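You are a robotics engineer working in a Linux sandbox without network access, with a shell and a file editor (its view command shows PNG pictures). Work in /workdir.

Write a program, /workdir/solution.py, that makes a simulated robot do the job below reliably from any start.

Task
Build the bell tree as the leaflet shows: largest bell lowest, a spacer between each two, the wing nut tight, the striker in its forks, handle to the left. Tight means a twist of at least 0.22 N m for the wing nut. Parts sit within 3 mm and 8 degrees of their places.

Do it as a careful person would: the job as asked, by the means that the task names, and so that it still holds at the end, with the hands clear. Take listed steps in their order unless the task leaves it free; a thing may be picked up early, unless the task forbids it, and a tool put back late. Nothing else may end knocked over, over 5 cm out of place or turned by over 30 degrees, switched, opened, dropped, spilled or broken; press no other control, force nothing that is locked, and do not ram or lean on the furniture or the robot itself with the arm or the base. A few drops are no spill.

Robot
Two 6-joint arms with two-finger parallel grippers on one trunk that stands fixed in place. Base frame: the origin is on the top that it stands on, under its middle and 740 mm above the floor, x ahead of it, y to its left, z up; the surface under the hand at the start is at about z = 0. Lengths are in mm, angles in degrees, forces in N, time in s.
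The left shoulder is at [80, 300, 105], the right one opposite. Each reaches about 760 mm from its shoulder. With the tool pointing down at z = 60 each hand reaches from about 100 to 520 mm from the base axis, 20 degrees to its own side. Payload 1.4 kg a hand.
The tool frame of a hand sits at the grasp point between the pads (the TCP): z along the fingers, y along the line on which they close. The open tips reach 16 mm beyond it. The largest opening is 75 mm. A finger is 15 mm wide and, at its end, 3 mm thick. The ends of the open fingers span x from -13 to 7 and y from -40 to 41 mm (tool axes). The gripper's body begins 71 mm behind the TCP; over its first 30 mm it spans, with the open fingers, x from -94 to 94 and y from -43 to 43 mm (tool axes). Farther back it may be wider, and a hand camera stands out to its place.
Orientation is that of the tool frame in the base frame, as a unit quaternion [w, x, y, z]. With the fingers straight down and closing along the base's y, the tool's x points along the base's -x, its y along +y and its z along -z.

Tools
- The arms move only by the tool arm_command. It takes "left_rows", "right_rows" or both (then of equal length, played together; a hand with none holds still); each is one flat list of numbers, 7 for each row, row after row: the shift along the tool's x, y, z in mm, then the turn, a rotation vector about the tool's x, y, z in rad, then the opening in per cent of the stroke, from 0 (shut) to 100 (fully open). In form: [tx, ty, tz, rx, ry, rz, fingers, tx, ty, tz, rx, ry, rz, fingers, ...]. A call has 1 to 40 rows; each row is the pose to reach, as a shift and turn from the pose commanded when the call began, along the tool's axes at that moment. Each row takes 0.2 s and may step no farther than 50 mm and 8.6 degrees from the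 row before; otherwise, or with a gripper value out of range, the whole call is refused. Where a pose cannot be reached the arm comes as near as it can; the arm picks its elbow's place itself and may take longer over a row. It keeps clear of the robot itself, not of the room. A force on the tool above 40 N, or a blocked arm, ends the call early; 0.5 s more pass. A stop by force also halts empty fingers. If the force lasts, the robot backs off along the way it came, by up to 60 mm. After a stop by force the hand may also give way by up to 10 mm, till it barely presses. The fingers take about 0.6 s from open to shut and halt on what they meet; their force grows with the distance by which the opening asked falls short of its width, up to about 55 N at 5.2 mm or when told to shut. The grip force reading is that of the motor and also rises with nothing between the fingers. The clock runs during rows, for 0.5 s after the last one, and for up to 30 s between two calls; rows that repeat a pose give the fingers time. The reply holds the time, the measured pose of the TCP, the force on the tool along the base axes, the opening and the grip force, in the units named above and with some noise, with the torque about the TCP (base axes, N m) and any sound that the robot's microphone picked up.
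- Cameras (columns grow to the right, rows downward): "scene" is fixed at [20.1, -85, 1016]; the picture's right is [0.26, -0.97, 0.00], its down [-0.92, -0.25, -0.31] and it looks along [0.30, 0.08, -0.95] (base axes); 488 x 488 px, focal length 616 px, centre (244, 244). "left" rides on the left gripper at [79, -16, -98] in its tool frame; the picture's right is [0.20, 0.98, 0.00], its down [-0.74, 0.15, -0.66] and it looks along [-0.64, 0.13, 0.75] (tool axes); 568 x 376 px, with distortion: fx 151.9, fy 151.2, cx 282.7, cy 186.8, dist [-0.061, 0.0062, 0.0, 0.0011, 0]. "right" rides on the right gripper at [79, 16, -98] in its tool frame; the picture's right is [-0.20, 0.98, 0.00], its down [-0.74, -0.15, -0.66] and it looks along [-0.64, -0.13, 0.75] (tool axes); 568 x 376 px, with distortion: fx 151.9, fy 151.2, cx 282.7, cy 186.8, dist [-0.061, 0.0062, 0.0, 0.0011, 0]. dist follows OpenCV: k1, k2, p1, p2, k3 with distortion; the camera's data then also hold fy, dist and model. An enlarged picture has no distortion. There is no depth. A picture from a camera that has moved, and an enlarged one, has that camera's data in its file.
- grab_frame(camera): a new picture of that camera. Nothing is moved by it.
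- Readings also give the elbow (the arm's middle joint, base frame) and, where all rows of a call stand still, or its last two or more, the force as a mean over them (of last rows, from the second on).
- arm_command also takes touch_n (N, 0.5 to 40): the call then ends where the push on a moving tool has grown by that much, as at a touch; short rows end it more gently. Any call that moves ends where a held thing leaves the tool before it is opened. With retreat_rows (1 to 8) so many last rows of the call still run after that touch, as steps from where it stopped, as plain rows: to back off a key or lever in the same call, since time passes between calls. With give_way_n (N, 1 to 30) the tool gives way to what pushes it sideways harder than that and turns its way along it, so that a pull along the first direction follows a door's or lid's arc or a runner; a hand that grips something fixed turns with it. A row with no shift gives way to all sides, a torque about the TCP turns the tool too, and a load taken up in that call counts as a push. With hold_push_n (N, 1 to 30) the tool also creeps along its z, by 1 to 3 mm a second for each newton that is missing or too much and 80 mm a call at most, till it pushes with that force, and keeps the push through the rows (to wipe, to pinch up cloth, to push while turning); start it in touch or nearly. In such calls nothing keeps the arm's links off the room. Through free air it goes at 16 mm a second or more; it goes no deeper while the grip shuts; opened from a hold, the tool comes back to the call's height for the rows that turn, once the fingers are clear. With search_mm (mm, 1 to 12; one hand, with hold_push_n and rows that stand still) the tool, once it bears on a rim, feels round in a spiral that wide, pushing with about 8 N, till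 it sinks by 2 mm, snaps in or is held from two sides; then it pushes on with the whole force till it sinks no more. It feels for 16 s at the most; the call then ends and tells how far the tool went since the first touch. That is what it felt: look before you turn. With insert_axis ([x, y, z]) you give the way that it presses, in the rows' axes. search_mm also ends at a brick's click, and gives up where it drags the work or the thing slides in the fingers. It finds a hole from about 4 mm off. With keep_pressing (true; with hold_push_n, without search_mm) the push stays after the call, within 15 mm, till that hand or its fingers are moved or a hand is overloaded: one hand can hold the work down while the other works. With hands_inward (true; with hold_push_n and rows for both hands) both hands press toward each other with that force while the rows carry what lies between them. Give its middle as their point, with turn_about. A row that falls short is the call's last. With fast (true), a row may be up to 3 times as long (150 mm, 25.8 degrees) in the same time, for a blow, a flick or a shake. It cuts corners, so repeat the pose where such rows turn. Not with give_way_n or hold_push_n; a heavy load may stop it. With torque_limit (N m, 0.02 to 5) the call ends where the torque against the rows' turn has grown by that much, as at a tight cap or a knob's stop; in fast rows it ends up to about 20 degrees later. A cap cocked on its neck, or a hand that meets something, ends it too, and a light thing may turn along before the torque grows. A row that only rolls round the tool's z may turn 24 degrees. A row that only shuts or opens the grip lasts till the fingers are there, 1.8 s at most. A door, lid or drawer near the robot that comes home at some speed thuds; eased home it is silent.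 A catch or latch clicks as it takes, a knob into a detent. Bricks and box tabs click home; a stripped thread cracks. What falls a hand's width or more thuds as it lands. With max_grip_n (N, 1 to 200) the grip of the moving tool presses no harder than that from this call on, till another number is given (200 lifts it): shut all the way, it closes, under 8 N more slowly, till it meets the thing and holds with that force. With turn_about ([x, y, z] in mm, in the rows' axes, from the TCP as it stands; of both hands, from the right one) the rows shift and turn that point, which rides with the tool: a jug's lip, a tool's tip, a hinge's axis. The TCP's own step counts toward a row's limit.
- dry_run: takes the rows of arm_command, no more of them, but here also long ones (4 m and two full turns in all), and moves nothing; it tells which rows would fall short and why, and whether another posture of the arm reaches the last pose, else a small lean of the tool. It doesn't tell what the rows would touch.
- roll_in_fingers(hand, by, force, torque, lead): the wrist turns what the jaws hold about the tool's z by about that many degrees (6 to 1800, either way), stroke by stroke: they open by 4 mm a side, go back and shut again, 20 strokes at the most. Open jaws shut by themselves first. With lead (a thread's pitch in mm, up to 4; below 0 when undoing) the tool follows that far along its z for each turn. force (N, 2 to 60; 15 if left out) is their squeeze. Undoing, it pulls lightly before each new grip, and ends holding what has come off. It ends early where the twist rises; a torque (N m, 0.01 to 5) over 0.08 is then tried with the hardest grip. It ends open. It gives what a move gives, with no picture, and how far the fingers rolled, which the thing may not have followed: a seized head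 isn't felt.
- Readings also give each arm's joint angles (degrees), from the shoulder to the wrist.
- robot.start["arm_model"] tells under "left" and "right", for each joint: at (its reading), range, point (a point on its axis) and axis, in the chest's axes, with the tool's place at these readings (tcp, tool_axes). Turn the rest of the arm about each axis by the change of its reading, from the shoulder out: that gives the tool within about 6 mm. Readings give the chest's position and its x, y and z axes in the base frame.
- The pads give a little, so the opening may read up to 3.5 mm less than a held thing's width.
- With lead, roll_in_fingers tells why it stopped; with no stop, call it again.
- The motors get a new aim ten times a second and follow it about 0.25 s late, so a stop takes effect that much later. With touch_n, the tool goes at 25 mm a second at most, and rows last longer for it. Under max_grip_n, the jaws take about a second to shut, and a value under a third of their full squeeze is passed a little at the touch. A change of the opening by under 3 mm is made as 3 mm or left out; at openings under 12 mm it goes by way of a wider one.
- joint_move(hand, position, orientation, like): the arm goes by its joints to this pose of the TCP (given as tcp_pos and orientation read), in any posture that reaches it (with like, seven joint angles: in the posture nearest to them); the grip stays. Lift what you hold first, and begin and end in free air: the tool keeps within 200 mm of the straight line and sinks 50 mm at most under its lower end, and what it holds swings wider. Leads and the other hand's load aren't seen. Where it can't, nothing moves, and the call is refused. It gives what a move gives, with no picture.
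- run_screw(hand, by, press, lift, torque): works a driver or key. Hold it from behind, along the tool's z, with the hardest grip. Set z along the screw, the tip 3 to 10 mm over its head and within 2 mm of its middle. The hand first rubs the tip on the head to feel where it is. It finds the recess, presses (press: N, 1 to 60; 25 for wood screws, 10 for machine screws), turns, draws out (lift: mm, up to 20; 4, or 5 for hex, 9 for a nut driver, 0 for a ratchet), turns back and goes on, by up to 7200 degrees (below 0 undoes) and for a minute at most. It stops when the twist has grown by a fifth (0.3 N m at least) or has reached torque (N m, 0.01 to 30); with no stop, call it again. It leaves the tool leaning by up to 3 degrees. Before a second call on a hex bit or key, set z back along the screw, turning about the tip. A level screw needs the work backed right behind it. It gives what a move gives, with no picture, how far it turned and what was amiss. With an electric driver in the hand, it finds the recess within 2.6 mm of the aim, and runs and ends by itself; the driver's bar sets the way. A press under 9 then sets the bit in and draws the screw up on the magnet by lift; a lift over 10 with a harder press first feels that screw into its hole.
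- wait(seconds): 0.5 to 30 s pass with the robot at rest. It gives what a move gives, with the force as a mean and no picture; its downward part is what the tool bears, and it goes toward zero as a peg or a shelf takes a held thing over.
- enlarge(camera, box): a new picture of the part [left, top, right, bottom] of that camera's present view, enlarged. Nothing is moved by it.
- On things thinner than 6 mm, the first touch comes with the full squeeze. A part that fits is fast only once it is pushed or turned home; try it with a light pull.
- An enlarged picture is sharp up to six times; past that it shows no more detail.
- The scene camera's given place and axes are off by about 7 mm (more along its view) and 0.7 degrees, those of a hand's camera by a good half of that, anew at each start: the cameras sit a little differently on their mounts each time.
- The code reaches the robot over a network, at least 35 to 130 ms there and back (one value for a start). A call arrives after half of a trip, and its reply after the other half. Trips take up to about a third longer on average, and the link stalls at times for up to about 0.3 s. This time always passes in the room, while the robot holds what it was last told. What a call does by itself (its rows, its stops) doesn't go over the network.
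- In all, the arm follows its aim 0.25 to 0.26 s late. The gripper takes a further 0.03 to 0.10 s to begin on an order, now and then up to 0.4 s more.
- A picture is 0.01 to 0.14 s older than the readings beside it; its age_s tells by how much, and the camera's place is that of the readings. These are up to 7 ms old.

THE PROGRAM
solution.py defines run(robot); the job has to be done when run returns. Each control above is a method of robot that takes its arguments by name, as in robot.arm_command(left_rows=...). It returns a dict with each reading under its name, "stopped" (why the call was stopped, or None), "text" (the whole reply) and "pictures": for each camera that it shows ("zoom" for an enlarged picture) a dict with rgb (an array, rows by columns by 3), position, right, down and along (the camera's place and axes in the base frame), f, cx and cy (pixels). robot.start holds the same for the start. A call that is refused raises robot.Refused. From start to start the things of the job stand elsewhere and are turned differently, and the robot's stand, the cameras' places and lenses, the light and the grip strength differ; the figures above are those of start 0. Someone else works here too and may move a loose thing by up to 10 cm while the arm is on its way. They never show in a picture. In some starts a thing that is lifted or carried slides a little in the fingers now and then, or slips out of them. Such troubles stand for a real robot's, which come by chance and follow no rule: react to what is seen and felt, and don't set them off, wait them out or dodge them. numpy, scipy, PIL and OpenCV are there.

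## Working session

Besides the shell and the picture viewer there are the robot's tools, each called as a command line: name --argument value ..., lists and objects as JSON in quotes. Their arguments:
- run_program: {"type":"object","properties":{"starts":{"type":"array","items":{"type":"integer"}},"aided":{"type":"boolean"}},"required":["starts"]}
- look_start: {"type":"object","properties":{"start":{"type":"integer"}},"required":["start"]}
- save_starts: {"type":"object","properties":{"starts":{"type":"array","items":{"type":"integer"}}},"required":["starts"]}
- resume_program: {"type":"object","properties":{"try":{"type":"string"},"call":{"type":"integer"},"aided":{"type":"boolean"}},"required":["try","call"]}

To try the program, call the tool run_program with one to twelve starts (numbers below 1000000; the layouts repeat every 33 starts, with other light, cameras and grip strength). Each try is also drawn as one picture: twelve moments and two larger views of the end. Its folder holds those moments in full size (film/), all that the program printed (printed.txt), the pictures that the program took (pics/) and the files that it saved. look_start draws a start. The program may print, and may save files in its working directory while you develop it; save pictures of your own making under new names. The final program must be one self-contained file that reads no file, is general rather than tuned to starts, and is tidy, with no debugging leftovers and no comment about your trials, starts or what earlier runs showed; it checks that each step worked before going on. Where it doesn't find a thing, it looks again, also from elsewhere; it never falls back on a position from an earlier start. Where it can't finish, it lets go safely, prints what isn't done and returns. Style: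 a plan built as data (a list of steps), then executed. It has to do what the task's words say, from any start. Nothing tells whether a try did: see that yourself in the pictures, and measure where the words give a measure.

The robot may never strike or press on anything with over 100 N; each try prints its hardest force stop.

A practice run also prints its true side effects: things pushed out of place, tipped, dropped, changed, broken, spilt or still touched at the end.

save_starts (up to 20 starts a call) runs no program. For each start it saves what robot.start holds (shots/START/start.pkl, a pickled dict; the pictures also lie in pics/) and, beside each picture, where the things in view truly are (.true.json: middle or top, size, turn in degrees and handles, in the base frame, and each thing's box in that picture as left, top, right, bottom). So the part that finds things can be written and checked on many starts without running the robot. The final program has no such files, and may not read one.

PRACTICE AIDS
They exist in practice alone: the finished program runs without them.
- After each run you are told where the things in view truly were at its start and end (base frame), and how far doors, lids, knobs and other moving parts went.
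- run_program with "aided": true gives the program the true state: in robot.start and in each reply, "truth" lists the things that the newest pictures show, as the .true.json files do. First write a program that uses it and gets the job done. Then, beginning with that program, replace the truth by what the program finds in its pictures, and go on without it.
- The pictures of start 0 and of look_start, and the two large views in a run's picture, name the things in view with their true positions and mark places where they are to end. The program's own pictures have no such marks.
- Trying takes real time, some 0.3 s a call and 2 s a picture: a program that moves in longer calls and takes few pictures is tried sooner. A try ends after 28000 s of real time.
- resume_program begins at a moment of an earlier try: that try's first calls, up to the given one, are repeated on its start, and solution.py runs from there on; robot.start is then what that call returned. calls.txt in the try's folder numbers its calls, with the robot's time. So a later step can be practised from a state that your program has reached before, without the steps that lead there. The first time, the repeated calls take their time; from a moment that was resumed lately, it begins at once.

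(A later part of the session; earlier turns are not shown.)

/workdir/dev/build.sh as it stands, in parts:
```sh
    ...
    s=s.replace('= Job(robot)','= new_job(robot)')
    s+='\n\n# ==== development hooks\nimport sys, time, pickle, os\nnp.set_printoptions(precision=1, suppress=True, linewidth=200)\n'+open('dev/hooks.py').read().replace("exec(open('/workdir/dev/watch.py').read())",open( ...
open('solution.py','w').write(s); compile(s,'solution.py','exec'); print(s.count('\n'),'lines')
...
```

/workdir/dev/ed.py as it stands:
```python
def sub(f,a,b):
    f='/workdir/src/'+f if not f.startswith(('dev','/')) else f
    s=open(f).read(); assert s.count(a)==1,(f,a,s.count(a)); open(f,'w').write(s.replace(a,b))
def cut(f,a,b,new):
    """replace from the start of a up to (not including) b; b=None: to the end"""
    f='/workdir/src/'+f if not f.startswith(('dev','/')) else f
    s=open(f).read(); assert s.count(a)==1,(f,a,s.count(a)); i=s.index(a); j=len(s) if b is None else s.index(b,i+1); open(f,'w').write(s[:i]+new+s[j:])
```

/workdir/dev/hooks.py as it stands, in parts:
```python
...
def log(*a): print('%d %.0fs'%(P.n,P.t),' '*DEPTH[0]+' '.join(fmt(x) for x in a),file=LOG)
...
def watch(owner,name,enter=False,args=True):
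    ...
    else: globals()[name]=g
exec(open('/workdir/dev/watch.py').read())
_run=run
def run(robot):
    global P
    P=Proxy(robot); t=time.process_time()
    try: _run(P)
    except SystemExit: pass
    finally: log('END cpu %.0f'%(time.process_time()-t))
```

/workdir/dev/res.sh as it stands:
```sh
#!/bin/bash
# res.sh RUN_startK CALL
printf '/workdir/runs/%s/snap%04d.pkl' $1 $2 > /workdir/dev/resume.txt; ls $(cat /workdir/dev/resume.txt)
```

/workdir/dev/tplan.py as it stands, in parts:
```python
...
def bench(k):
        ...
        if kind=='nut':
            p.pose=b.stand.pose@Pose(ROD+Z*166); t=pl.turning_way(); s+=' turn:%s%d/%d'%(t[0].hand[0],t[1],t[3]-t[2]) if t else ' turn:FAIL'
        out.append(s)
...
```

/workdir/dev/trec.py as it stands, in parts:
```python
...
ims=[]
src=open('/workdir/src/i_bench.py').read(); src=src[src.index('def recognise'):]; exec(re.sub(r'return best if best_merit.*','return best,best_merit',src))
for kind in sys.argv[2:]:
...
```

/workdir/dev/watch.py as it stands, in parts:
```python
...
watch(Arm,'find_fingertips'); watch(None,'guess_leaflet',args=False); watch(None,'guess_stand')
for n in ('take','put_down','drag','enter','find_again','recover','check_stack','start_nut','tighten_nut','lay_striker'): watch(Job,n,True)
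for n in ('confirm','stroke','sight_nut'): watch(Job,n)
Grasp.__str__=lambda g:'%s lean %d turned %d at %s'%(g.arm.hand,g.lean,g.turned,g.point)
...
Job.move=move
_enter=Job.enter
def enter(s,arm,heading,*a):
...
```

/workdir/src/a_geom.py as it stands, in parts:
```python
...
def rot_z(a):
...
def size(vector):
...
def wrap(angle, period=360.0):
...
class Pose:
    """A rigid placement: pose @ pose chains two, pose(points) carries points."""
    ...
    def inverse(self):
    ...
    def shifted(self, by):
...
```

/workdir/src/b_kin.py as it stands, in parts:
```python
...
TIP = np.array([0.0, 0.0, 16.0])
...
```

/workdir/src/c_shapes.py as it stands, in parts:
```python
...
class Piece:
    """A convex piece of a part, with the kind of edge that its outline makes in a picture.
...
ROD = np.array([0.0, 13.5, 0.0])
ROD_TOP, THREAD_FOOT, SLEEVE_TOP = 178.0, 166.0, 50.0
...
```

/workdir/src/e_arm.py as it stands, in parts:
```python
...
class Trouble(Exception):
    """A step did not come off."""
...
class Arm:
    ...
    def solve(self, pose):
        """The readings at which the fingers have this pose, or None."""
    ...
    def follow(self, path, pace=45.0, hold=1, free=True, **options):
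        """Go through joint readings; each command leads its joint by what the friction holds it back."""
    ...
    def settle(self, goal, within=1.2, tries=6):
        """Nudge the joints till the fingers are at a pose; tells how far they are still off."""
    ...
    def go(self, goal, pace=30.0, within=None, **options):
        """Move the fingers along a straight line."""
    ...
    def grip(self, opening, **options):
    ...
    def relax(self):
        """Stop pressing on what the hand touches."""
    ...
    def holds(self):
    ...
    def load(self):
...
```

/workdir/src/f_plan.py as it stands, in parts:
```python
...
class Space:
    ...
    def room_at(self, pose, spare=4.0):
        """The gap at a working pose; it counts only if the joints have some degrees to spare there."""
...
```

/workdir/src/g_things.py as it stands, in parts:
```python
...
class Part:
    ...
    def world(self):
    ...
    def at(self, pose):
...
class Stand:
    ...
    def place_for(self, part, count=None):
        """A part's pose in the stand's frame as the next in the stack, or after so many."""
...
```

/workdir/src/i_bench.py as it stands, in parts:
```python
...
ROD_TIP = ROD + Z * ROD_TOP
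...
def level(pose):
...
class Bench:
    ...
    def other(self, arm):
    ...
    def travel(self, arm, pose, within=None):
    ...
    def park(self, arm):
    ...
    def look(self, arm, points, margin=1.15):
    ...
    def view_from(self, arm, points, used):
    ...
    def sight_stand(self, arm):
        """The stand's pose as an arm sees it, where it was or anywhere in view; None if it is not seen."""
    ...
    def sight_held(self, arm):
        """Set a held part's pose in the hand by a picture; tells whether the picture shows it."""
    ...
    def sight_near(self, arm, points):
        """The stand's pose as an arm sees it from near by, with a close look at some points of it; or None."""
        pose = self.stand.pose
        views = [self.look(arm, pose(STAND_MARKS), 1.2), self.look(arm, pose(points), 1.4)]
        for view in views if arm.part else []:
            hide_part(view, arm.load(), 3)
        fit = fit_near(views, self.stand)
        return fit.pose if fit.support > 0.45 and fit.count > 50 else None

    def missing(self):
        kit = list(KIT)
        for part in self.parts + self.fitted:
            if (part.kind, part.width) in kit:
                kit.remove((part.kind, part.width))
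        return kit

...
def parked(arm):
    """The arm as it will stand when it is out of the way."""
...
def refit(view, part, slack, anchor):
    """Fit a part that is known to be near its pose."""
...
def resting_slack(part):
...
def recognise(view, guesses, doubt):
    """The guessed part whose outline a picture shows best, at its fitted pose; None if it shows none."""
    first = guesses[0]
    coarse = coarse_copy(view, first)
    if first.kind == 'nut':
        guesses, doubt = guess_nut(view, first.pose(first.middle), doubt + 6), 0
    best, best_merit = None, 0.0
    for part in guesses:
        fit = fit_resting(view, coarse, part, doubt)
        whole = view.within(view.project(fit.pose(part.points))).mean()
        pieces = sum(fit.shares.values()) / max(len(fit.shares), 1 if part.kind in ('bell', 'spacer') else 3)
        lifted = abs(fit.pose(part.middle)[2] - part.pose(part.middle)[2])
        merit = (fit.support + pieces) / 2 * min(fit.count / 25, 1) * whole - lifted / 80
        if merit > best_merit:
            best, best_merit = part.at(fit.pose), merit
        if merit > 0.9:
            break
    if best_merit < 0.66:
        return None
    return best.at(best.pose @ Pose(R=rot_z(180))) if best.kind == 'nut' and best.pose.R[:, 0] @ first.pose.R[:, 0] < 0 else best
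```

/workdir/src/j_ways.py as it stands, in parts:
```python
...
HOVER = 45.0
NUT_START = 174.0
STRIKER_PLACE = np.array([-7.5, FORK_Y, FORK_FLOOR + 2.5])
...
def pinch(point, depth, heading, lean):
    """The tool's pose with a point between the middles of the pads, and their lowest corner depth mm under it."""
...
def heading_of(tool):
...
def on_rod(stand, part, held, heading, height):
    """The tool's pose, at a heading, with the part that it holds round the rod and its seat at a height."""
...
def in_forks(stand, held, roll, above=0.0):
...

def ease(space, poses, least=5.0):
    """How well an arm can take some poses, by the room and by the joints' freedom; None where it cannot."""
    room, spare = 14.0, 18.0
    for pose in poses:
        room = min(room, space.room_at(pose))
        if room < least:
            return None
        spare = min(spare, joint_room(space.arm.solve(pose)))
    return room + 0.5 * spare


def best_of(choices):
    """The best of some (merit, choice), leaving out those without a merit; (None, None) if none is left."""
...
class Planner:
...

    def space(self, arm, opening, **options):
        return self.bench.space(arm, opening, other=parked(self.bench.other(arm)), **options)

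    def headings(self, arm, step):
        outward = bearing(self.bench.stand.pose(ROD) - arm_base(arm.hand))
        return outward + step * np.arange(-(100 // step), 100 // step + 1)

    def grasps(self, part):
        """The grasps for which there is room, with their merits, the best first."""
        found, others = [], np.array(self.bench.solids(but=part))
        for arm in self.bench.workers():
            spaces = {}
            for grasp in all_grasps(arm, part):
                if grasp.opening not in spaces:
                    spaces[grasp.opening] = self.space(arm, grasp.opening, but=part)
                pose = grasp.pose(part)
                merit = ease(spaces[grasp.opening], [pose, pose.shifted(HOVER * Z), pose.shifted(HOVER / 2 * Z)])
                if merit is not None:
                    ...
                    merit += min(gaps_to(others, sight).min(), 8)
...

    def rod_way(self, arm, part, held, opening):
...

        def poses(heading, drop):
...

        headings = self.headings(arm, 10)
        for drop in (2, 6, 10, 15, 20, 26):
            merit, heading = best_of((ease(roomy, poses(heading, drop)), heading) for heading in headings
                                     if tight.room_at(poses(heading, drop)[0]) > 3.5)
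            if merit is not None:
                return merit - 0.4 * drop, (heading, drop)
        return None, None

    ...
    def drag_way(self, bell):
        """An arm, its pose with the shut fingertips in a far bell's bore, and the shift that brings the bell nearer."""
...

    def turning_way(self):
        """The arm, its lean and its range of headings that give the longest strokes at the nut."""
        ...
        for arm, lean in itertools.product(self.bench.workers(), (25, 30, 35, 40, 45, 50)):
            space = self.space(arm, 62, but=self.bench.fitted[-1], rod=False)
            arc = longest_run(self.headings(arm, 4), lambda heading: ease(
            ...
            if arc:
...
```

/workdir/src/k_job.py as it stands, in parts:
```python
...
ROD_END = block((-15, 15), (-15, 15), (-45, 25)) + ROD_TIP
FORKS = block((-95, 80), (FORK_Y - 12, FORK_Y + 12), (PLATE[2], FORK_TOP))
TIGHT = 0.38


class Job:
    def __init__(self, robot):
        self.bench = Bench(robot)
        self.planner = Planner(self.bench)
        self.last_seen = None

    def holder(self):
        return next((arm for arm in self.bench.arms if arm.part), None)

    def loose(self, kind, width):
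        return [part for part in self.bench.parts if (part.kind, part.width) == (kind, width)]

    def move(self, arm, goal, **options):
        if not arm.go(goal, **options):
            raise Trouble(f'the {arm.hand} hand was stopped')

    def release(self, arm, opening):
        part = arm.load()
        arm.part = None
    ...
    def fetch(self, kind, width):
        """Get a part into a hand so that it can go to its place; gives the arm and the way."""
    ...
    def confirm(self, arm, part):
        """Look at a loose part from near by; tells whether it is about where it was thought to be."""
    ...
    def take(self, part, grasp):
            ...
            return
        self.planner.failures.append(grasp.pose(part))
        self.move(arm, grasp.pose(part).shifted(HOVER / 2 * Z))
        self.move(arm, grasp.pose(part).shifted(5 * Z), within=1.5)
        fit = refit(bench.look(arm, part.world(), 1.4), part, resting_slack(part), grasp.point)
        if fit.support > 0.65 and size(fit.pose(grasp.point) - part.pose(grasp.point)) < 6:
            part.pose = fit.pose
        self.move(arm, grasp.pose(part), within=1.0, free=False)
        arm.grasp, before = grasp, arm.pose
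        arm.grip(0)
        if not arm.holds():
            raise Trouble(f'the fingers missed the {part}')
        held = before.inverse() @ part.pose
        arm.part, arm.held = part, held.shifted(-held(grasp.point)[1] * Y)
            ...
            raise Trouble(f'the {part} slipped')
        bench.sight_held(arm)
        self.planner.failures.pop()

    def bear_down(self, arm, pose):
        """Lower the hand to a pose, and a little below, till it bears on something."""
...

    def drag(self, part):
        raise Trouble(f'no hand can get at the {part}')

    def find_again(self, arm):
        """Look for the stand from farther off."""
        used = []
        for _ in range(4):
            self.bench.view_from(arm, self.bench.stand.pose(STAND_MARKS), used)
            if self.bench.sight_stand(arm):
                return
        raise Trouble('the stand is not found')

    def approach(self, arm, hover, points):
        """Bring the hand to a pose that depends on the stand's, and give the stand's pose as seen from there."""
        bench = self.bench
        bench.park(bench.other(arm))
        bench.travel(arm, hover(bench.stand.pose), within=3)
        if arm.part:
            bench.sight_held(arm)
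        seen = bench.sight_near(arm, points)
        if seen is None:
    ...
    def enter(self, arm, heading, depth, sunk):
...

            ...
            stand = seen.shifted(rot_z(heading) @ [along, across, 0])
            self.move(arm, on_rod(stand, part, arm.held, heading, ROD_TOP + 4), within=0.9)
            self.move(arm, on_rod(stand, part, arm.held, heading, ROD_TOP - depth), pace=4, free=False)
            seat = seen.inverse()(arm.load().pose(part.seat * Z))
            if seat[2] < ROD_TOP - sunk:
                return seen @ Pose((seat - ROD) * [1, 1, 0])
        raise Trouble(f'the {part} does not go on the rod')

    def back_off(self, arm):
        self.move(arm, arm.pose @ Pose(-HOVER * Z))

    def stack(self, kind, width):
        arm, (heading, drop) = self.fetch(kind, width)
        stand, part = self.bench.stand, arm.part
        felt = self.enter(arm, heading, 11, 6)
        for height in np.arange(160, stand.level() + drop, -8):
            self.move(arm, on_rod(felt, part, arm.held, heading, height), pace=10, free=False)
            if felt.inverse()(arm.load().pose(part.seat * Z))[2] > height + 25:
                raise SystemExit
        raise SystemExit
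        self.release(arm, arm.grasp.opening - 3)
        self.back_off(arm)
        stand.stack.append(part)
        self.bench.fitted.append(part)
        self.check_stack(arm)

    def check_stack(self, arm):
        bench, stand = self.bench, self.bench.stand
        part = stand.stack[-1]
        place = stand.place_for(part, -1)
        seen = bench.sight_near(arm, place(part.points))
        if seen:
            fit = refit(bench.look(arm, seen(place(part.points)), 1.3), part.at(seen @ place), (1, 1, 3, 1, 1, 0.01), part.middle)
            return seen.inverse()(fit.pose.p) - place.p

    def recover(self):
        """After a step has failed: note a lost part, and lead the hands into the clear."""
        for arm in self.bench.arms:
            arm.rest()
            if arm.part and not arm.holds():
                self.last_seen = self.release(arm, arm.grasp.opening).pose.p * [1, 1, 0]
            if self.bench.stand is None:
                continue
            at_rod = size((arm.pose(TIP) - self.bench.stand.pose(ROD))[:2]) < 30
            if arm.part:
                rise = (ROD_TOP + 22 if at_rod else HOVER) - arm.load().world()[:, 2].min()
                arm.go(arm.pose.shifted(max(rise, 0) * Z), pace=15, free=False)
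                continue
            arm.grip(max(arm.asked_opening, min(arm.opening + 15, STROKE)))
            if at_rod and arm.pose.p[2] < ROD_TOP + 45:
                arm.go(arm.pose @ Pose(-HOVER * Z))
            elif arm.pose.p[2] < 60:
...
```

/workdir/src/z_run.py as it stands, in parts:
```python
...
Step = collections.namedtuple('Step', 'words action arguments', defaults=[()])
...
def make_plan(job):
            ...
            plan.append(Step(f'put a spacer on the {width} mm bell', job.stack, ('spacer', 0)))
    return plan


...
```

```bash
cd /workdir && python3 - <<'E'
import sys; sys.path.insert(0,'dev')
from ed import *
sub('k_job.py',"""        for height in np.arange(160, stand.level() + drop, -8):
            self.move(arm, on_rod(felt, part, arm.held, heading, height), pace=10, free=False)
            if felt.inverse()(arm.load().pose(part.seat * Z))[2] > height + 25:
                raise SystemExit
        raise SystemExit
""","""        self.lead_down(arm, felt, heading, stand.level() + drop)
""")
sub('k_job.py',"""    def back_off(self""","""    def lead_down(self, arm, stand, heading, end):
        \"\"\"Lead the held part down the rod by short stretches, easing it up where it sticks.\"\"\"
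        part = arm.part
        for _ in range(20):
            seat = stand.inverse()(arm.load().pose(part.seat * Z))
            if seat[2] < end + 3:
                return
            height = max(seat[2] - 20, end - 1)
            self.move(arm, on_rod(stand, part, arm.held, heading, height), pace=7, free=False)
            seat = stand.inverse()(arm.load().pose(part.seat * Z))
            if seat[2] > height + 9:
                self.move(arm, on_rod(stand, part, arm.held, heading, seat[2] + 5), pace=7, free=False)
            elif height < end:
                return
        raise Trouble(f'the {part} sticks on the rod')

    def back_off(self""")
sub('k_job.py',"""            self.move(arm, on_rod(stand, part, arm.held, heading, ROD_TOP + 4), within=0.9)
""","""            self.move(arm, on_rod(stand, part, arm.held, heading, ROD_TOP + 4), within=0.9)
            again = self.bench.sight_near(arm, ROD_END)
            if again:
                log('AGAIN', rot_z(-heading) @ (again(ROD_TIP) - seen(ROD_TIP)), 'true off', rot_z(-heading) @ (arm.load().pose(part.seat * Z) - again(ROD_TIP)))
""")
sub('i_bench.py',"""        return fit.pose if fit.support > 0.45 and fit.count > 50 else None
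""","""        if fit.support < 0.62 or fit.count < 50:
            return None
        self.stand.pose = level(fit.pose)
        return fit.pose
""")
sub('i_bench.py',"""        pieces = sum(fit.shares.values()) / max(len(fit.shares), 1 if part.kind in ('bell', 'spacer') else 3)
""","""        pieces = np.mean([fit.shares.get(piece, 0) for piece in part.shape if piece.layer == 0][:1 if part.kind == 'bell' else 3])
""")
# planner leeway
sub('j_ways.py',"""    def space(self, arm, opening, **options):
        return self.bench.space(arm, opening, other=parked(self.bench.other(arm)), **options)
""","""    def space(self, arm, opening, **options):
        \"\"\"An arm's room. A hand that already holds a part may use up the allowance for its sitting askew.\"\"\"
        space = self.bench.space(arm, opening, other=parked(self.bench.other(arm)), **options)
        space.hand[:, 3] -= 3 * bool(arm.part)
        return space
""")
sub('j_ways.py',"""        for drop in (2, 6, 10, 15, 20, 26):
            merit, heading = best_of((ease(roomy, poses(heading, drop)), heading) for heading in headings
                                     if tight.room_at(poses(heading, drop)[0]) > 3.5)
            if merit is not None:
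                return merit - 0.4 * drop, (heading, drop)
""","""        for drop in (3, 6, 10, 15, 20, 26):
            merit, heading = best_of((ease(roomy, poses(heading, drop), 5, spare(arm)), heading) for heading in headings
                                     if tight.room_at(poses(heading, drop)[0], 1) > 4.5)
            if merit is not None:
                return merit - 0.3 * drop, (heading, drop)
""")
sub('j_ways.py',"""def ease(space, poses, least=5.0):
    \"\"\"How well an arm can take some poses, by the room and by the joints' freedom; None where it cannot.\"\"\"
    room, spare = 14.0, 18.0
    for pose in poses:
        room = min(room, space.room_at(pose))
""","""def ease(space, poses, least=5.0):
    \"\"\"How well an arm can take some poses, by the room and by the joints' freedom; None where it cannot.\"\"\"
    room, spare = 14.0, 18.0
    for pose in poses:
        room = min(room, space.room_at(pose, 2.5 if space.arm.part else 5))
""")
sub('j_ways.py',", 5, spare(arm))",")")
E
dev/build.sh; awk '$1>=350 && $1<=402' runs/024_start10/log.txt | cut -c1-150 | grep -v "> [a-z]* [lr]"; grep -h "TEXT" runs/024*/log.txt | cut -c1-300
```

```text
2195 lines
350 545s  refit spacer moved [-1.5  0.6 -0.7] turn [-0.1 -0.9 -0. ] 0.82/56
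350 545s check_stack -> [ 1.5  0.2 -0.7] 0.86/43 0.82/56 
350 545s STEP put the 80 mm bell on the rod
354 557s   inspect -> 80 mm bell<[ 577.6 -331.1    0.6] y0 t0> 1.00/117 1.00/136 
354 557s  confirm right 80 mm bell<[ 577.6 -331.1    0.6] y0 t0> -> True  
355 558s  move z50 off [-0.6  1.3  3.6] 0.3 deg op 37.70
356 560s  move z32 off [-0.2  0.8 -0.1] 0.4 deg op 37.70
357 560s  refit bell moved [0. 0. 0.] turn [0. 0. 0.] 0.00/0
364 568s  move z27 off [ 2.3 -0.7  0.3] 0.4 deg op 37.70
365 569s TROUBLE in take the fingers missed the 80 mm bell 0.00/0 0.00/0
365 569s > recover
373 583s   inspect -> None 0.04/4 0.03/4 
373 583s  confirm right 80 mm bell<[ 577.6 -331.1    0.6] y0 t0> -> False  
376 588s  inspect -> 80 mm bell<[ 628.9 -416.1    1. ] y-0 t0> 1.00/117 0.97/170 
376 588s scan -> view  
376 588s SURVEY 1 missing [] stand <[ 316.5 -185.3    0. ] y148 t0>
378 592s   inspect -> 80 mm bell<[ 629.6 -417.7   -0.4] y0 t0> 1.00/119 0.99/133 
378 592s  confirm right 80 mm bell<[ 629.6 -417.7   -0.4] y0 t0> -> True  
379 593s  move z49 off [-1.1 -0.2  0.6] 0.3 deg op 37.90
381 596s  move z31 off [ 0.5 -0.6 -0.1] 0.4 deg op 37.90
382 596s  refit bell moved [-0.4 -0.3  1.4] turn [-0.1 -0.3  0. ] 0.96/204
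384 598s  move z28 off [-0.   0.4  0.2] 0.2 deg op 37.90
386 601s  move z73 off [ -3.1  -0.1 -12.7] 1.5 deg op 17.80
387 601s   refit bell moved [1.1 0.7 0.5] turn [-0.1  0.  -0. ] 0.99/216
387 601s  sight_held -> True 1.00/122 0.96/204 1.00/115 0.99/216 
390 608s   refit bell moved [ 1.7 -0.1  2. ] turn [ 0.1 -0.9 -0.1] 0.91/204
390 608s  sight_held -> True 0.95/111 0.91/204 
392 608s  sight_near -> <[ 317.4 -184.7   -0.4] y148 t1> 0.70/369 0.70/369 
392 608s   rod tip off [-2.3  1.  -0.6] [-0.1 -1.   0.1]
394 611s  STOP stopped in row 1 (right hand): the held thing left the tool; the commanded pose is now the
394 611s  move z192 off [ 2.  -0.4  4. ] 1.5 deg op 0.00
396 614s  move z177 off [3.6 0.9 8.6] 2.1 deg op 0.00
400 618s  move z192 off [ 0.3  0.5 -0.2] 0.5 deg op 0.00
401 620s  move z177 off [ 0.3 -0.5  4.1] 0.9 deg op 0.00
401 620s enter -> <[ 320.7 -185.5   -0.4] y148 t1>  
401 620s ENTERED 80 mm bell<[ 629.4 -418.1    1. ] y0 t1> right h-8 lean 40 felt-seen [ 3.3 -0.4  0.1] calls 14
402 623s move z104 off [ 8.3 21.2 17.4] 7.0 deg op 0.00
235 379s  TEXT right hand out of reach, approached as far as the arm can: row 4 (row 4: the arm would mee
496 752s TEXT right hand out of reach, approached as far as the arm can: row 1 (row 1: the arm can't tak
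```

```bash
cd /workdir && (awk '$1>=290 && $1<=328' runs/024_start6/log.txt;  awk '$1>=506 && $1<=568' runs/024_start6/log.txt; awk '$1>=655 && $1<=712' runs/024_start10/log.txt) | cut -c1-150 | grep -E "take|STOP|op 1|op 0|refit|inspect"
```

```text
292 390s   inspect -> 80 mm bell<[ 322.8 -292.2    2.9] y-0 t1> 0.96/114 0.93/136 
295 392s  refit bell moved [-1.2  0.6  0.4] turn [0.2 0.1 0. ] 0.93/186
300 399s  STOP stopped in row 5 (right hand): the held thing left the tool; the commanded pose is now the
300 399s TROUBLE in take the right hand was stopped 0.99/118 0.93/186
309 409s  inspect -> 80 mm bell<[ 330.1 -287.9    1.6] y0 t1> 0.98/121 0.97/139 
309 409s > take 80 mm bell<[ 330.1 -287.9    1.6] y0 t1> right lean 40 turned 75 at [ 0.   0.  26.5]
311 415s   inspect -> 80 mm bell<[ 328.1 -288.7    2.3] y-0 t2> 0.94/115 0.92/131 
314 418s  refit bell moved [-0.7  1.3  0.4] turn [-0.1  0.4  0. ] 0.91/195
321 426s  move z75 off [-1.   1.6 -1.6] 0.5 deg op 19.00
322 426s   refit bell moved [1.1 0.2 0.2] turn [ 0.2  0.2 -0.3] 0.84/185
326 433s   refit bell moved [ 0.  0. -0.] turn [-0.2 -0.1 -0. ] 0.77/169
507 658s  refit spacer moved [0.2 0.7 0. ] turn [ 0.2  0.3 -0. ] 0.81/50
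507 658s > take 64 mm bell<[ 450.4 -334.8    2.9] y0 t1> right lean 45 turned 285 at [ 0.   0.  22.5]
509 668s   inspect -> 64 mm bell<[ 449.2 -333.     4.9] y0 t2> 1.00/123 0.99/154 
512 671s  refit bell moved [-0.8  2.5  0.5] turn [-0.1  0.   0. ] 0.94/217
518 678s  move z73 off [-0.7 -0.7 -5.3] 0.4 deg op 18.80
519 678s   refit bell moved [-1.   0.3  0.5] turn [-0.  -0.2  0.3] 0.94/183
520 680s  STOP stopped in row 6 (right hand): the held thing left the tool; the commanded pose is now the
529 692s  inspect -> 64 mm bell<[ 449.8 -248.3    1.8] y0 t1> 0.98/117 0.98/119 
529 692s > take 64 mm bell<[ 449.8 -248.3    1.8] y0 t1> right lean 40 turned 75 at [ 0.   0.  22.5]
531 699s   inspect -> 64 mm bell<[ 448.8 -247.6    1.6] y0 t1> 0.92/111 0.92/125 
534 702s  refit bell moved [-0.6  2.   0.4] turn [-0.1  0.3  0. ] 0.96/207
542 711s  STOP stopped in row 5 (right hand): the held thing left the tool; the commanded pose is now the
542 711s TROUBLE in take the right hand was stopped 0.98/119 0.96/207
551 724s  inspect -> 64 mm bell<[ 455.2 -247.4    2.2] y0 t1> 0.95/118 0.94/119 
551 724s > take 64 mm bell<[ 455.2 -247.4    2.2] y0 t1> right lean 45 turned 300 at [ 0.   0.  22.5]
553 730s   inspect -> 64 mm bell<[ 454.6 -245.8    3.7] y0 t2> 0.99/120 0.97/146 
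556 732s  refit bell moved [-1.6  0.2 -0.3] turn [0.  0.2 0. ] 0.95/215
565 742s  move z72 off [-1.7 -1.8 -4.2] 0.6 deg op 18.80
566 742s   refit bell moved [-0.9  0.3  0.2] turn [-0.5 -0.1  0.6] 0.98/192
658 963s   inspect -> 56 mm bell<[ 484.5 -275.1   -0. ] y-0 t1> 0.97/122 0.95/125 
667 972s  refit bell moved [-1.  -1.2  0.2] turn [ 0.3  0.2 -0. ] 0.98/202
676 982s  move z65 off [-1.2  0.5 -2.8] 0.3 deg op 19.00
677 982s   refit bell moved [-0.6  0.7  2.1] turn [ 0.3 -0.3 -0.3] 0.88/176
678 985s  STOP stopped in row 6 (right hand): the held thing left the tool; the commanded pose is now the
687 997s  inspect -> 56 mm bell<[ 470.1 -260.5   -2.2] y-0 t0> 1.00/109 0.99/108 
687 997s > take 56 mm bell<[ 470.1 -260.5   -2.2] y-0 t0> right lean 35 turned 90 at [ 0.   0.  20.5]
692 1007s   inspect -> 56 mm bell<[ 468.4 -264.2   -0. ] y-0 t1> 0.95/121 0.96/133 
697 1012s  refit bell moved [-1.7  1.7  0.3] turn [0.2 0.2 0. ] 0.88/182
705 1022s  move z66 off [ 0.3 -1.   0.3] 0.2 deg op 17.80
706 1022s   refit bell moved [-0.6  0.7  1.9] turn [ 0.1  0.1 -0.2] 0.83/168
711 1030s   refit bell moved [-0.1  0.   0.4] turn [-0.4  0.2  0.3] 0.72/150
```

```bash
cd /workdir && python3 - <<'E'
import sys; sys.path.insert(0,'dev')
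from ed import *
sub('k_job.py',"        self.last_seen = None\n","        self.last_seen = None\n        self.unchecked = None\n        self.nut = None\n")
sub('k_job.py',"""        if not arm.go(goal, **options):
            raise Trouble(f'the {arm.hand} hand was stopped')
""","""        if not arm.go(goal, **options):
            raise Trouble(f'the {arm.hand} hand was stopped')
        if arm.part and not arm.holds():
            raise Trouble(f'the {arm.part} slipped')
""")
sub('k_job.py',"""        if not arm.holds():
            raise Trouble(f'the {part} slipped')
        bench.sight_held""","""        bench.sight_held""")
sub('k_job.py',"""        self.planner.failures.append(grasp.pose(part))
        self.move(arm, grasp.pose(part).shifted(HOVER / 2 * Z))
        self.move(arm, grasp.pose(part).shifted(5 * Z), within=1.5)
        fit = refit(bench.look(arm, part.world(), 1.4), part, resting_slack(part), grasp.point)
        if fit.support > 0.65 and size(fit.pose(grasp.point) - part.pose(grasp.point)) < 6:
            part.pose = fit.pose
""","""        self.planner.failures.append(grasp.pose(part))
        for height in (HOVER / 2, 6):
            self.move(arm, grasp.pose(part).shifted(height * Z), within=2.5)
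            fit = refit(bench.look(arm, part.world(), 1.4), part, resting_slack(part), grasp.point)
            if fit.support < 0.5:
                raise Trouble(f'the {part} is no longer where it was')
            part.pose = fit.pose
""")
cut('k_job.py',"    def drag(self, part):","    def find_again",'''    def drag(self, part):
        """Draw a part that no hand can take to a better place, with the shut fingertips in its bore."""
        bench, way = self.bench, self.planner.drag_way(part)
        if way is None:
            raise Trouble(f'no hand can get at the {part}')
        (arm, tool, shift), before = way, part.pose.p
        bench.park(bench.other(arm))
        arm.grip(0)
        bench.travel(arm, tool.shifted(25 * Z), within=3)
        if self.confirm(arm, part):
            tool = tool.shifted(part.pose.p - before)
            self.move(arm, tool.shifted(4 * Z), within=1.0)
            self.bear_down(arm, tool.shifted(-3 * Z))
            start = arm.pose
            self.move(arm, start.shifted(shift - 6 * Z), pace=6, free=False)
            part.pose = part.pose.shifted((arm.pose(TIP) - start(TIP)) * [1, 1, 0])
            self.move(arm, arm.pose.shifted(30 * Z))
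            self.confirm(arm, part)

''')
cut('k_job.py',"    def stack(self, kind","    def recover(self",'''    def stack(self, kind, width):
        stand = self.bench.stand
        if self.unchecked is None:
            arm, (heading, drop) = self.fetch(kind, width)
            self.lead_down(arm, self.enter(arm, heading, 11, 3.5), heading, stand.level() + drop)
            self.unchecked = arm, self.release(arm, arm.grasp.opening - 3)
            self.back_off(arm)
        part = self.check(lambda part: [stand.place_for(part)], (0.5, 0.5, 2, 1, 1, 0.01))
        stand.stack.append(part)

    def check(self, places, slack):
        """Make sure that the part that was last let go at the stand is at one of some places in the stand's frame."""
        bench, (arm, part), used = self.bench, self.unchecked, []
        for attempt in range(3):
            if attempt:
                bench.view_from(arm, bench.stand.pose(places(part)[0](part.points[::7])), used)
            place = bench.sight_fitted(arm, part, places(part), slack)
            if place:
                part.pose, self.unchecked = bench.stand.pose @ place, None
                bench.fitted.append(part)
                return part
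        self.unchecked, self.last_seen = None, bench.stand.pose.p
        raise Trouble(f'the {part} is not in its place')

    def start_nut(self):
        if self.unchecked is None:
            arm, (first, last) = self.fetch('nut', 0)
            stand = self.enter(arm, first, 9, 2.2)
            poses = [on_rod(stand, arm.part, arm.held, heading, NUT_START - 4) for heading in np.arange(first, last - 1, -5)]
            arm.follow([arm.solve(pose) for pose in poses], free=False)
            arm.relax()
            self.unchecked = arm, self.release(arm, WIDE)
            self.back_off(arm)
        self.nut = self.check(lambda nut: nut_places(NUT_START), NUT_SLACK)

    def swing(self, arm, centre, lean, end, step, **options):
        """Turn the hand about the rod till it has some heading."""
        start = end + wrap(heading_of(arm.pose) - end)
        headings = np.linspace(start, end, int(abs(end - start) // step) + 2)[1:]
        path = [arm.solve(pinch(centre, 5, heading, lean)) for heading in headings]
        if min(map(joint_room, path)) < 0:
            raise Trouble('the hand cannot turn that far')
        return arm.follow(path, **options)

    def tighten_nut(self):
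        bench, nut, way = self.bench, self.nut, self.planner.turning_way(self.nut)
        if way is None:
            raise Trouble('no hand has room to turn the nut')
        arm, lean, low, high = way
        arm.asked_opening = WIDE
        stand = self.approach(arm, lambda stand: pinch(stand(ROD_TIP), 5, high - 10, lean) @ Pose(-HOVER * Z), ROD_END)
        place = bench.sight_fitted(arm, nut, nut_places(NUT_START) + nut_places(THREAD_FOOT + 2), NUT_SLACK)
        if place is None:
            raise Trouble('the nut is not seen on the rod')
        nut.pose, seated = stand @ place, False
        self.move(arm, pinch(nut.pose(8 * Z), 5, high - 10, lean))
        for _ in range(50):
            start, by_hub = next_hold(nut.pose.yaw, low, high, seated)
            self.swing(arm, nut.pose(8 * Z), lean, start, 7)
            self.follow_nut(arm)
            start, by_hub = next_hold(nut.pose.yaw, low, high, seated)
            centre = nut.pose(8 * Z)
            self.swing(arm, centre, lean, start, 7)
            arm.settle(pinch(centre, 5, start, lean), 1.5, 3)
            if abs(arm.grip(0) - (16 if by_hub else 41)) > 4:
                raise Trouble('the fingers missed the nut')
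            before, idle = heading_of(arm.pose), arm.twist()
            end = max(high - 96, low) if start > high - 80 else low
            seated = seated or not self.swing(arm, centre - Z, lean, end, 2.5, free=False, torque_limit=0.2)
            tight = seated and by_hub and self.pull_tight(arm, centre, lean, idle)
            nut.pose = nut.pose @ Pose(R=rot_z(heading_of(arm.pose) - before))
            arm.relax()
            arm.grip(WIDE)
            if tight:
                self.back_off(arm)
                return
        raise Trouble('the nut does not come tight')

    def follow_nut(self, arm):
        nut = self.nut
        view = self.bench.look(arm, nut.world(), 1.4)
        fits = []
        for yaw in (0, 20, -20, 45, -45, 70, -70, 90):
            fits.append(refit(view, nut.at(nut.pose @ Pose(R=rot_z(yaw))), (1.5, 1.5, 1.5, 0.3, 0.3, 12), nut.middle))
            if fits[-1].support > 0.8:
                break
        best = max(fits, key=lambda fit: fit.support)
        if best.support < 0.55:
            raise Trouble('the nut is not seen on the rod')
        nut.pose = Pose(best.pose.p, rot_z(best.pose.yaw))

    def pull_tight(self, arm, centre, lean, idle):
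        """Turn on by small steps till the twist is there."""
        start = heading_of(arm.pose)
        for turned in np.arange(2, 19, 2):
            arm.follow([arm.solve(pinch(centre, 5, start - turned, lean))], hold=2, free=False)
            if arm.twist() - idle > TIGHT:
                return True
        return False

    def lay_striker(self):
        bench = self.bench
        if self.unchecked is None:
            arm, roll = self.fetch('striker', 0)
            stand = self.approach(arm, lambda stand: in_forks(stand, arm.held, roll, HOVER), FORKS)
            self.move(arm, in_forks(stand, arm.held, roll, 16), within=1.5)
            bench.sight_held(arm)
            stand = bench.sight_near(arm, FORKS) or stand
            self.move(arm, in_forks(stand, arm.held, roll, 1.5), within=1.0, free=False)
            self.unchecked = arm, self.release(arm, arm.grasp.opening - 9)
            self.move(arm, arm.pose.shifted(HOVER * Z))
        striker = self.check(lambda part: [Pose(STRIKER_PLACE + dx * X) for dx in (0, 8, -8)], (5, 1, 0.7, 15, 0.5, 1))
        if abs(bench.stand.pose.inverse()(striker.pose.p)[0] - STRIKER_PLACE[0]) > 2.0:
            bench.fitted.remove(striker)
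            bench.parts.append(striker)
            raise Trouble('the striker lies too far to one side')

    def clear_hands(self):
        for arm in self.bench.arms:
            self.bench.park(arm)

''')
sub('k_job.py',"""            if arm.part and not arm.holds():
                self.last_seen = self.release(arm, arm.grasp.opening).pose.p * [1, 1, 0]
            if self.bench.stand is None:
                continue
            at_rod = size((arm.pose(TIP) - self.bench.stand.pose(ROD))[:2]) < 30
""","""            if self.bench.stand is None:
                continue
            at_rod = size((arm.pose(TIP) - self.bench.stand.pose(ROD))[:2]) < 30
            if arm.part and not arm.holds():
                part = self.release(arm, arm.grasp.opening)
                self.last_seen = part.pose.p * [1, 1, 0]
                self.unchecked = (arm, part) if size((part.pose.p - self.bench.stand.pose.p)[:2]) < 90 else None
""")
sub('k_job.py',"TIGHT = 0.38\n",'''TIGHT = 0.38
WIDE = 62.0
NUT_SLACK = (0.5, 0.5, 3, 2, 2, 15)


def nut_places(height):
    return [Pose(ROD + Z * height, rot_z(yaw)) for yaw in range(0, 180, 20)]


def next_hold(yaw, low, high, by_hub):
    """The heading at which to take the nut for a stroke, and whether that is by the hub or across the wings."""
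    if by_hub:
        middle = (low + high) / 2 + 8
        return np.clip(middle + wrap(yaw - middle, 180), low + 16, high), True
    start = high + 4 - (high + 4 - yaw) % 90
    return start, abs(wrap(start - yaw, 180)) < 45
''')
sub('j_ways.py',"def turning_way(self):","def turning_way(self, part):")
sub('j_ways.py',"but=self.bench.fitted[-1]","but=part")
sub('i_bench.py',"    def missing(self):",'''    def sight_fitted(self, arm, part, places, slack):
        """Where in the stand's frame an arm sees a part that should be near one of some places there; or None."""
        points = np.vstack([place(part.points) for place in places])
        stand = self.sight_near(arm, points) or self.sight_stand(arm)
        if stand is None:
            return None
        view = self.look(arm, stand(points), 1.3)
        view.pose = stand.inverse() @ view.pose
        plain = copy.copy(part)
        plain.shape = [Piece(piece.points, 'any' if part.kind == 'bell' else piece.edge) for piece in part.shape if piece.layer == 0]
        fit, place = max(((refit(view, plain.at(place), slack, part.middle), place) for place in places),
                         key=lambda pair: pair[0].support)
        near = size(fit.pose(part.middle) - place(part.middle)) < 1.5 * max(slack[:3]) + 0.5
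        return fit.pose if fit.support > 0.55 and fit.count > 20 and near else None

    def missing(self):''')
sub('z_run.py',"    return plan\n","""    return plan + [Step('start the wing nut on the thread', job.start_nut),
                   Step('turn the wing nut tight', job.tighten_nut),
                   Step('lay the striker in its forks', job.lay_striker),
                   Step('take the hands away', job.clear_hands)]
""")
sub('dev/watch.py',"'check_stack','start_nut','tighten_nut','lay_striker'","'pull_tight'")
sub('dev/watch.py',"('confirm','stroke','sight_nut'): watch(Job,n)","('confirm','follow_nut'): watch(Job,n)\nwatch(Bench,'sight_fitted',args=False); watch(Planner,'turning_way',args=False)")
sub('dev/watch.py',"_enter=Job.enter","""_swing=Job.swing
def jswing(s,arm,centre,lean,end,step,**k):
    r=_swing(s,arm,centre,lean,end,step,**k)
    log('swing to %.0f at %.0f'%(end,heading_of(arm.pose)),r,'Mz',arm.twist(),'op',arm.opening,'F',np.array(arm.reply[arm.hand+'_ft_force']),'nut',s.nut.pose); return r
Job.swing=jswing
_twist=Arm.twist
def twist(s):
    if sys._getframe(1).f_code.co_name!='jswing': log('twist',_twist(s),'h %.1f'%heading_of(s.pose),'op',s.opening)
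    return _twist(s)
Arm.twist=twist
_enter=Job.enter""")
sub('dev/hooks.py',"l[:160]","l[:330]")
sub('dev/hooks.py',"    try: _run(P)\n    except SystemExit: pass\n","    try: _run(P)\n    except SystemExit: pass\n")
sub('dev/tplan.py',"pl.turning_way()","pl.turning_way(p)")
E
dev/build.sh
```

```text
2361 lines
```

run_program --starts '[9,14]'

```text
start 9: the program ran to its end; ended at 877 s after 574 calls; force stops 0; side effects: bt bell1 is still touched; picture: runs/026_start9/film.png
truly, at the start (base frame, mm): bell tree stand middle [336.0, 4.0, 89.0], turned -12.0 degrees; cup bell middle [404.0, -166.0, 18.0], turned -105.0 degrees; spacer middle [193.0, 156.0, 5.0], turned -117.0 degrees; cup bell middle [435.0, 331.0, 17.0], turned -88.0 degrees; spacer middle [193.0, 110.0, 5.0], turned -87.0 degrees; cup bell middle [306.0, -299.0, 16.0], turned -82.0 degrees; spacer middle [211.0, 237.0, 5.0], turned -122.0 degrees; cup bell middle [426.0, 188.0, 15.0], turned -161.0 degrees; spacer middle [125.0, 208.0, 5.0], turned -70.0 degrees; cup bell middle [480.0, -303.0, 14.0], turned -35.0 degrees; spacer middle [310.0, 371.0, 5.0], turned -117.0 degrees; cup bell middle [296.0, -198.0, 13.0], turned -89.0 degrees; striker middle [173.0, -99.0, 7.0], turned -75.0 degrees; wing nut middle [308.0, 162.0, 11.0], turned -85.0 degrees; leaflet middle [623.0, 51.0, 133.0], turned -96.0 degrees
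truly, at the end (base frame, mm): bell tree stand middle [337.0, 4.0, 89.0], turned -12.0 degrees; cup bell middle [335.0, 12.0, 219.0], turned -84.0 degrees; spacer middle [193.0, 156.0, 5.0], turned -117.0 degrees; cup bell middle [435.0, 331.0, 17.0], turned -88.0 degrees; spacer middle [193.0, 110.0, 5.0], turned -87.0 degrees; cup bell middle [306.0, -299.0, 16.0], turned -82.0 degrees; spacer middle [211.0, 237.0, 5.0], turned -122.0 degrees; cup bell middle [426.0, 188.0, 15.0], turned -161.0 degrees; spacer middle [125.0, 208.0, 5.0], turned -70.0 degrees; cup bell middle [480.0, -303.0, 14.0], turned -35.0 degrees; spacer middle [310.0, 371.0, 5.0], turned -117.0 degrees; striker middle [173.0, -99.0, 7.0], turned -75.0 degrees; wing nut middle [308.0, 162.0, 11.0], turned -85.0 degrees; leaflet middle [623.0, 51.0, 133.0], turned -96.0 degrees
Stopped: the 96 mm bell sticks on the rod. Not done: put the 96 mm bell on the rod; put a spacer on the 96 mm bell; put the 88 mm bell on the rod; put a spacer on the 88 mm bell; put the 80 mm bell on the rod; put a spacer on the 80 mm bell; put the 72 mm bell on the rod; put a spacer on the 72 mm bell; put the 64 mm bell on the rod; put a spacer on the 64 mm bell; put the 56 mm bell on the rod; start the wing nut on the thread; turn the wing nut tight; lay the striker in its forks; take the hands away.

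start 14: the program ran to its end; ended at 569 s after 465 calls; force stops 0; side effects: bt bell1 is still touched; picture: runs/026_start14/film.png
truly, at the start (base frame, mm): bell tree stand middle [392.0, -124.0, 89.0], turned 23.0 degrees; cup bell middle [605.0, -189.0, 18.0], turned -46.0 degrees; spacer middle [223.0, -196.0, 5.0], turned -9.0 degrees; cup bell middle [211.0, 131.0, 17.0], turned -36.0 degrees; spacer middle [216.0, -47.0, 5.0], turned -69.0 degrees; cup bell middle [584.0, -367.0, 16.0], turned -44.0 degrees; spacer middle [197.0, -117.0, 5.0], turned -24.0 degrees; cup bell middle [370.0, 95.0, 15.0], turned -23.0 degrees; spacer middle [79.0, -56.0, 5.0], turned 121.0 degrees; cup bell middle [662.0, -318.0, 14.0], turned -45.0 degrees; spacer middle [122.0, 96.0, 5.0], turned -49.0 degrees; cup bell middle [486.0, -264.0, 13.0], turned -47.0 degrees; striker middle [329.0, -389.0, 7.0], turned -8.0 degrees; wing nut middle [247.0, -19.0, 11.0], turned -52.0 degrees; leaflet middle [664.0, -12.0, 133.0], turned -44.0 degrees
truly, at the end (base frame, mm): bell tree stand middle [392.0, -124.0, 89.0], turned 23.0 degrees; cup bell middle [387.0, -112.0, 219.0], turned -57.0 degrees; cup bell middle [211.0, 131.0, 17.0], turned -36.0 degrees; spacer middle [216.0, -47.0, 5.0], turned -69.0 degrees; cup bell middle [584.0, -367.0, 16.0], turned -44.0 degrees; spacer middle [197.0, -117.0, 5.0], turned -24.0 degrees; cup bell middle [370.0, 95.0, 15.0], turned -23.0 degrees; spacer middle [79.0, -56.0, 5.0], turned 121.0 degrees; cup bell middle [662.0, -318.0, 14.0], turned -45.0 degrees; spacer middle [122.0, 96.0, 5.0], turned -49.0 degrees; cup bell middle [486.0, -264.0, 13.0], turned -47.0 degrees; striker middle [329.0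, -389.0, 7.0], turned -8.0 degrees; wing nut middle [247.0, -19.0, 11.0], turned -52.0 degrees; leaflet middle [664.0, -12.0, 133.0], turned -44.0 degrees
Stopped: the 96 mm bell sticks on the rod. Not done: put the 96 mm bell on the rod; put a spacer on the 96 mm bell; put the 88 mm bell on the rod; put a spacer on the 88 mm bell; put the 80 mm bell on the rod; put a spacer on the 80 mm bell; put the 72 mm bell on the rod; put a spacer on the 72 mm bell; put the 64 mm bell on the rod; put a spacer on the 64 mm bell; put the 56 mm bell on the rod; start the wing nut on the thread; turn the wing nut tight; lay the striker in its forks; take the hands away.
```

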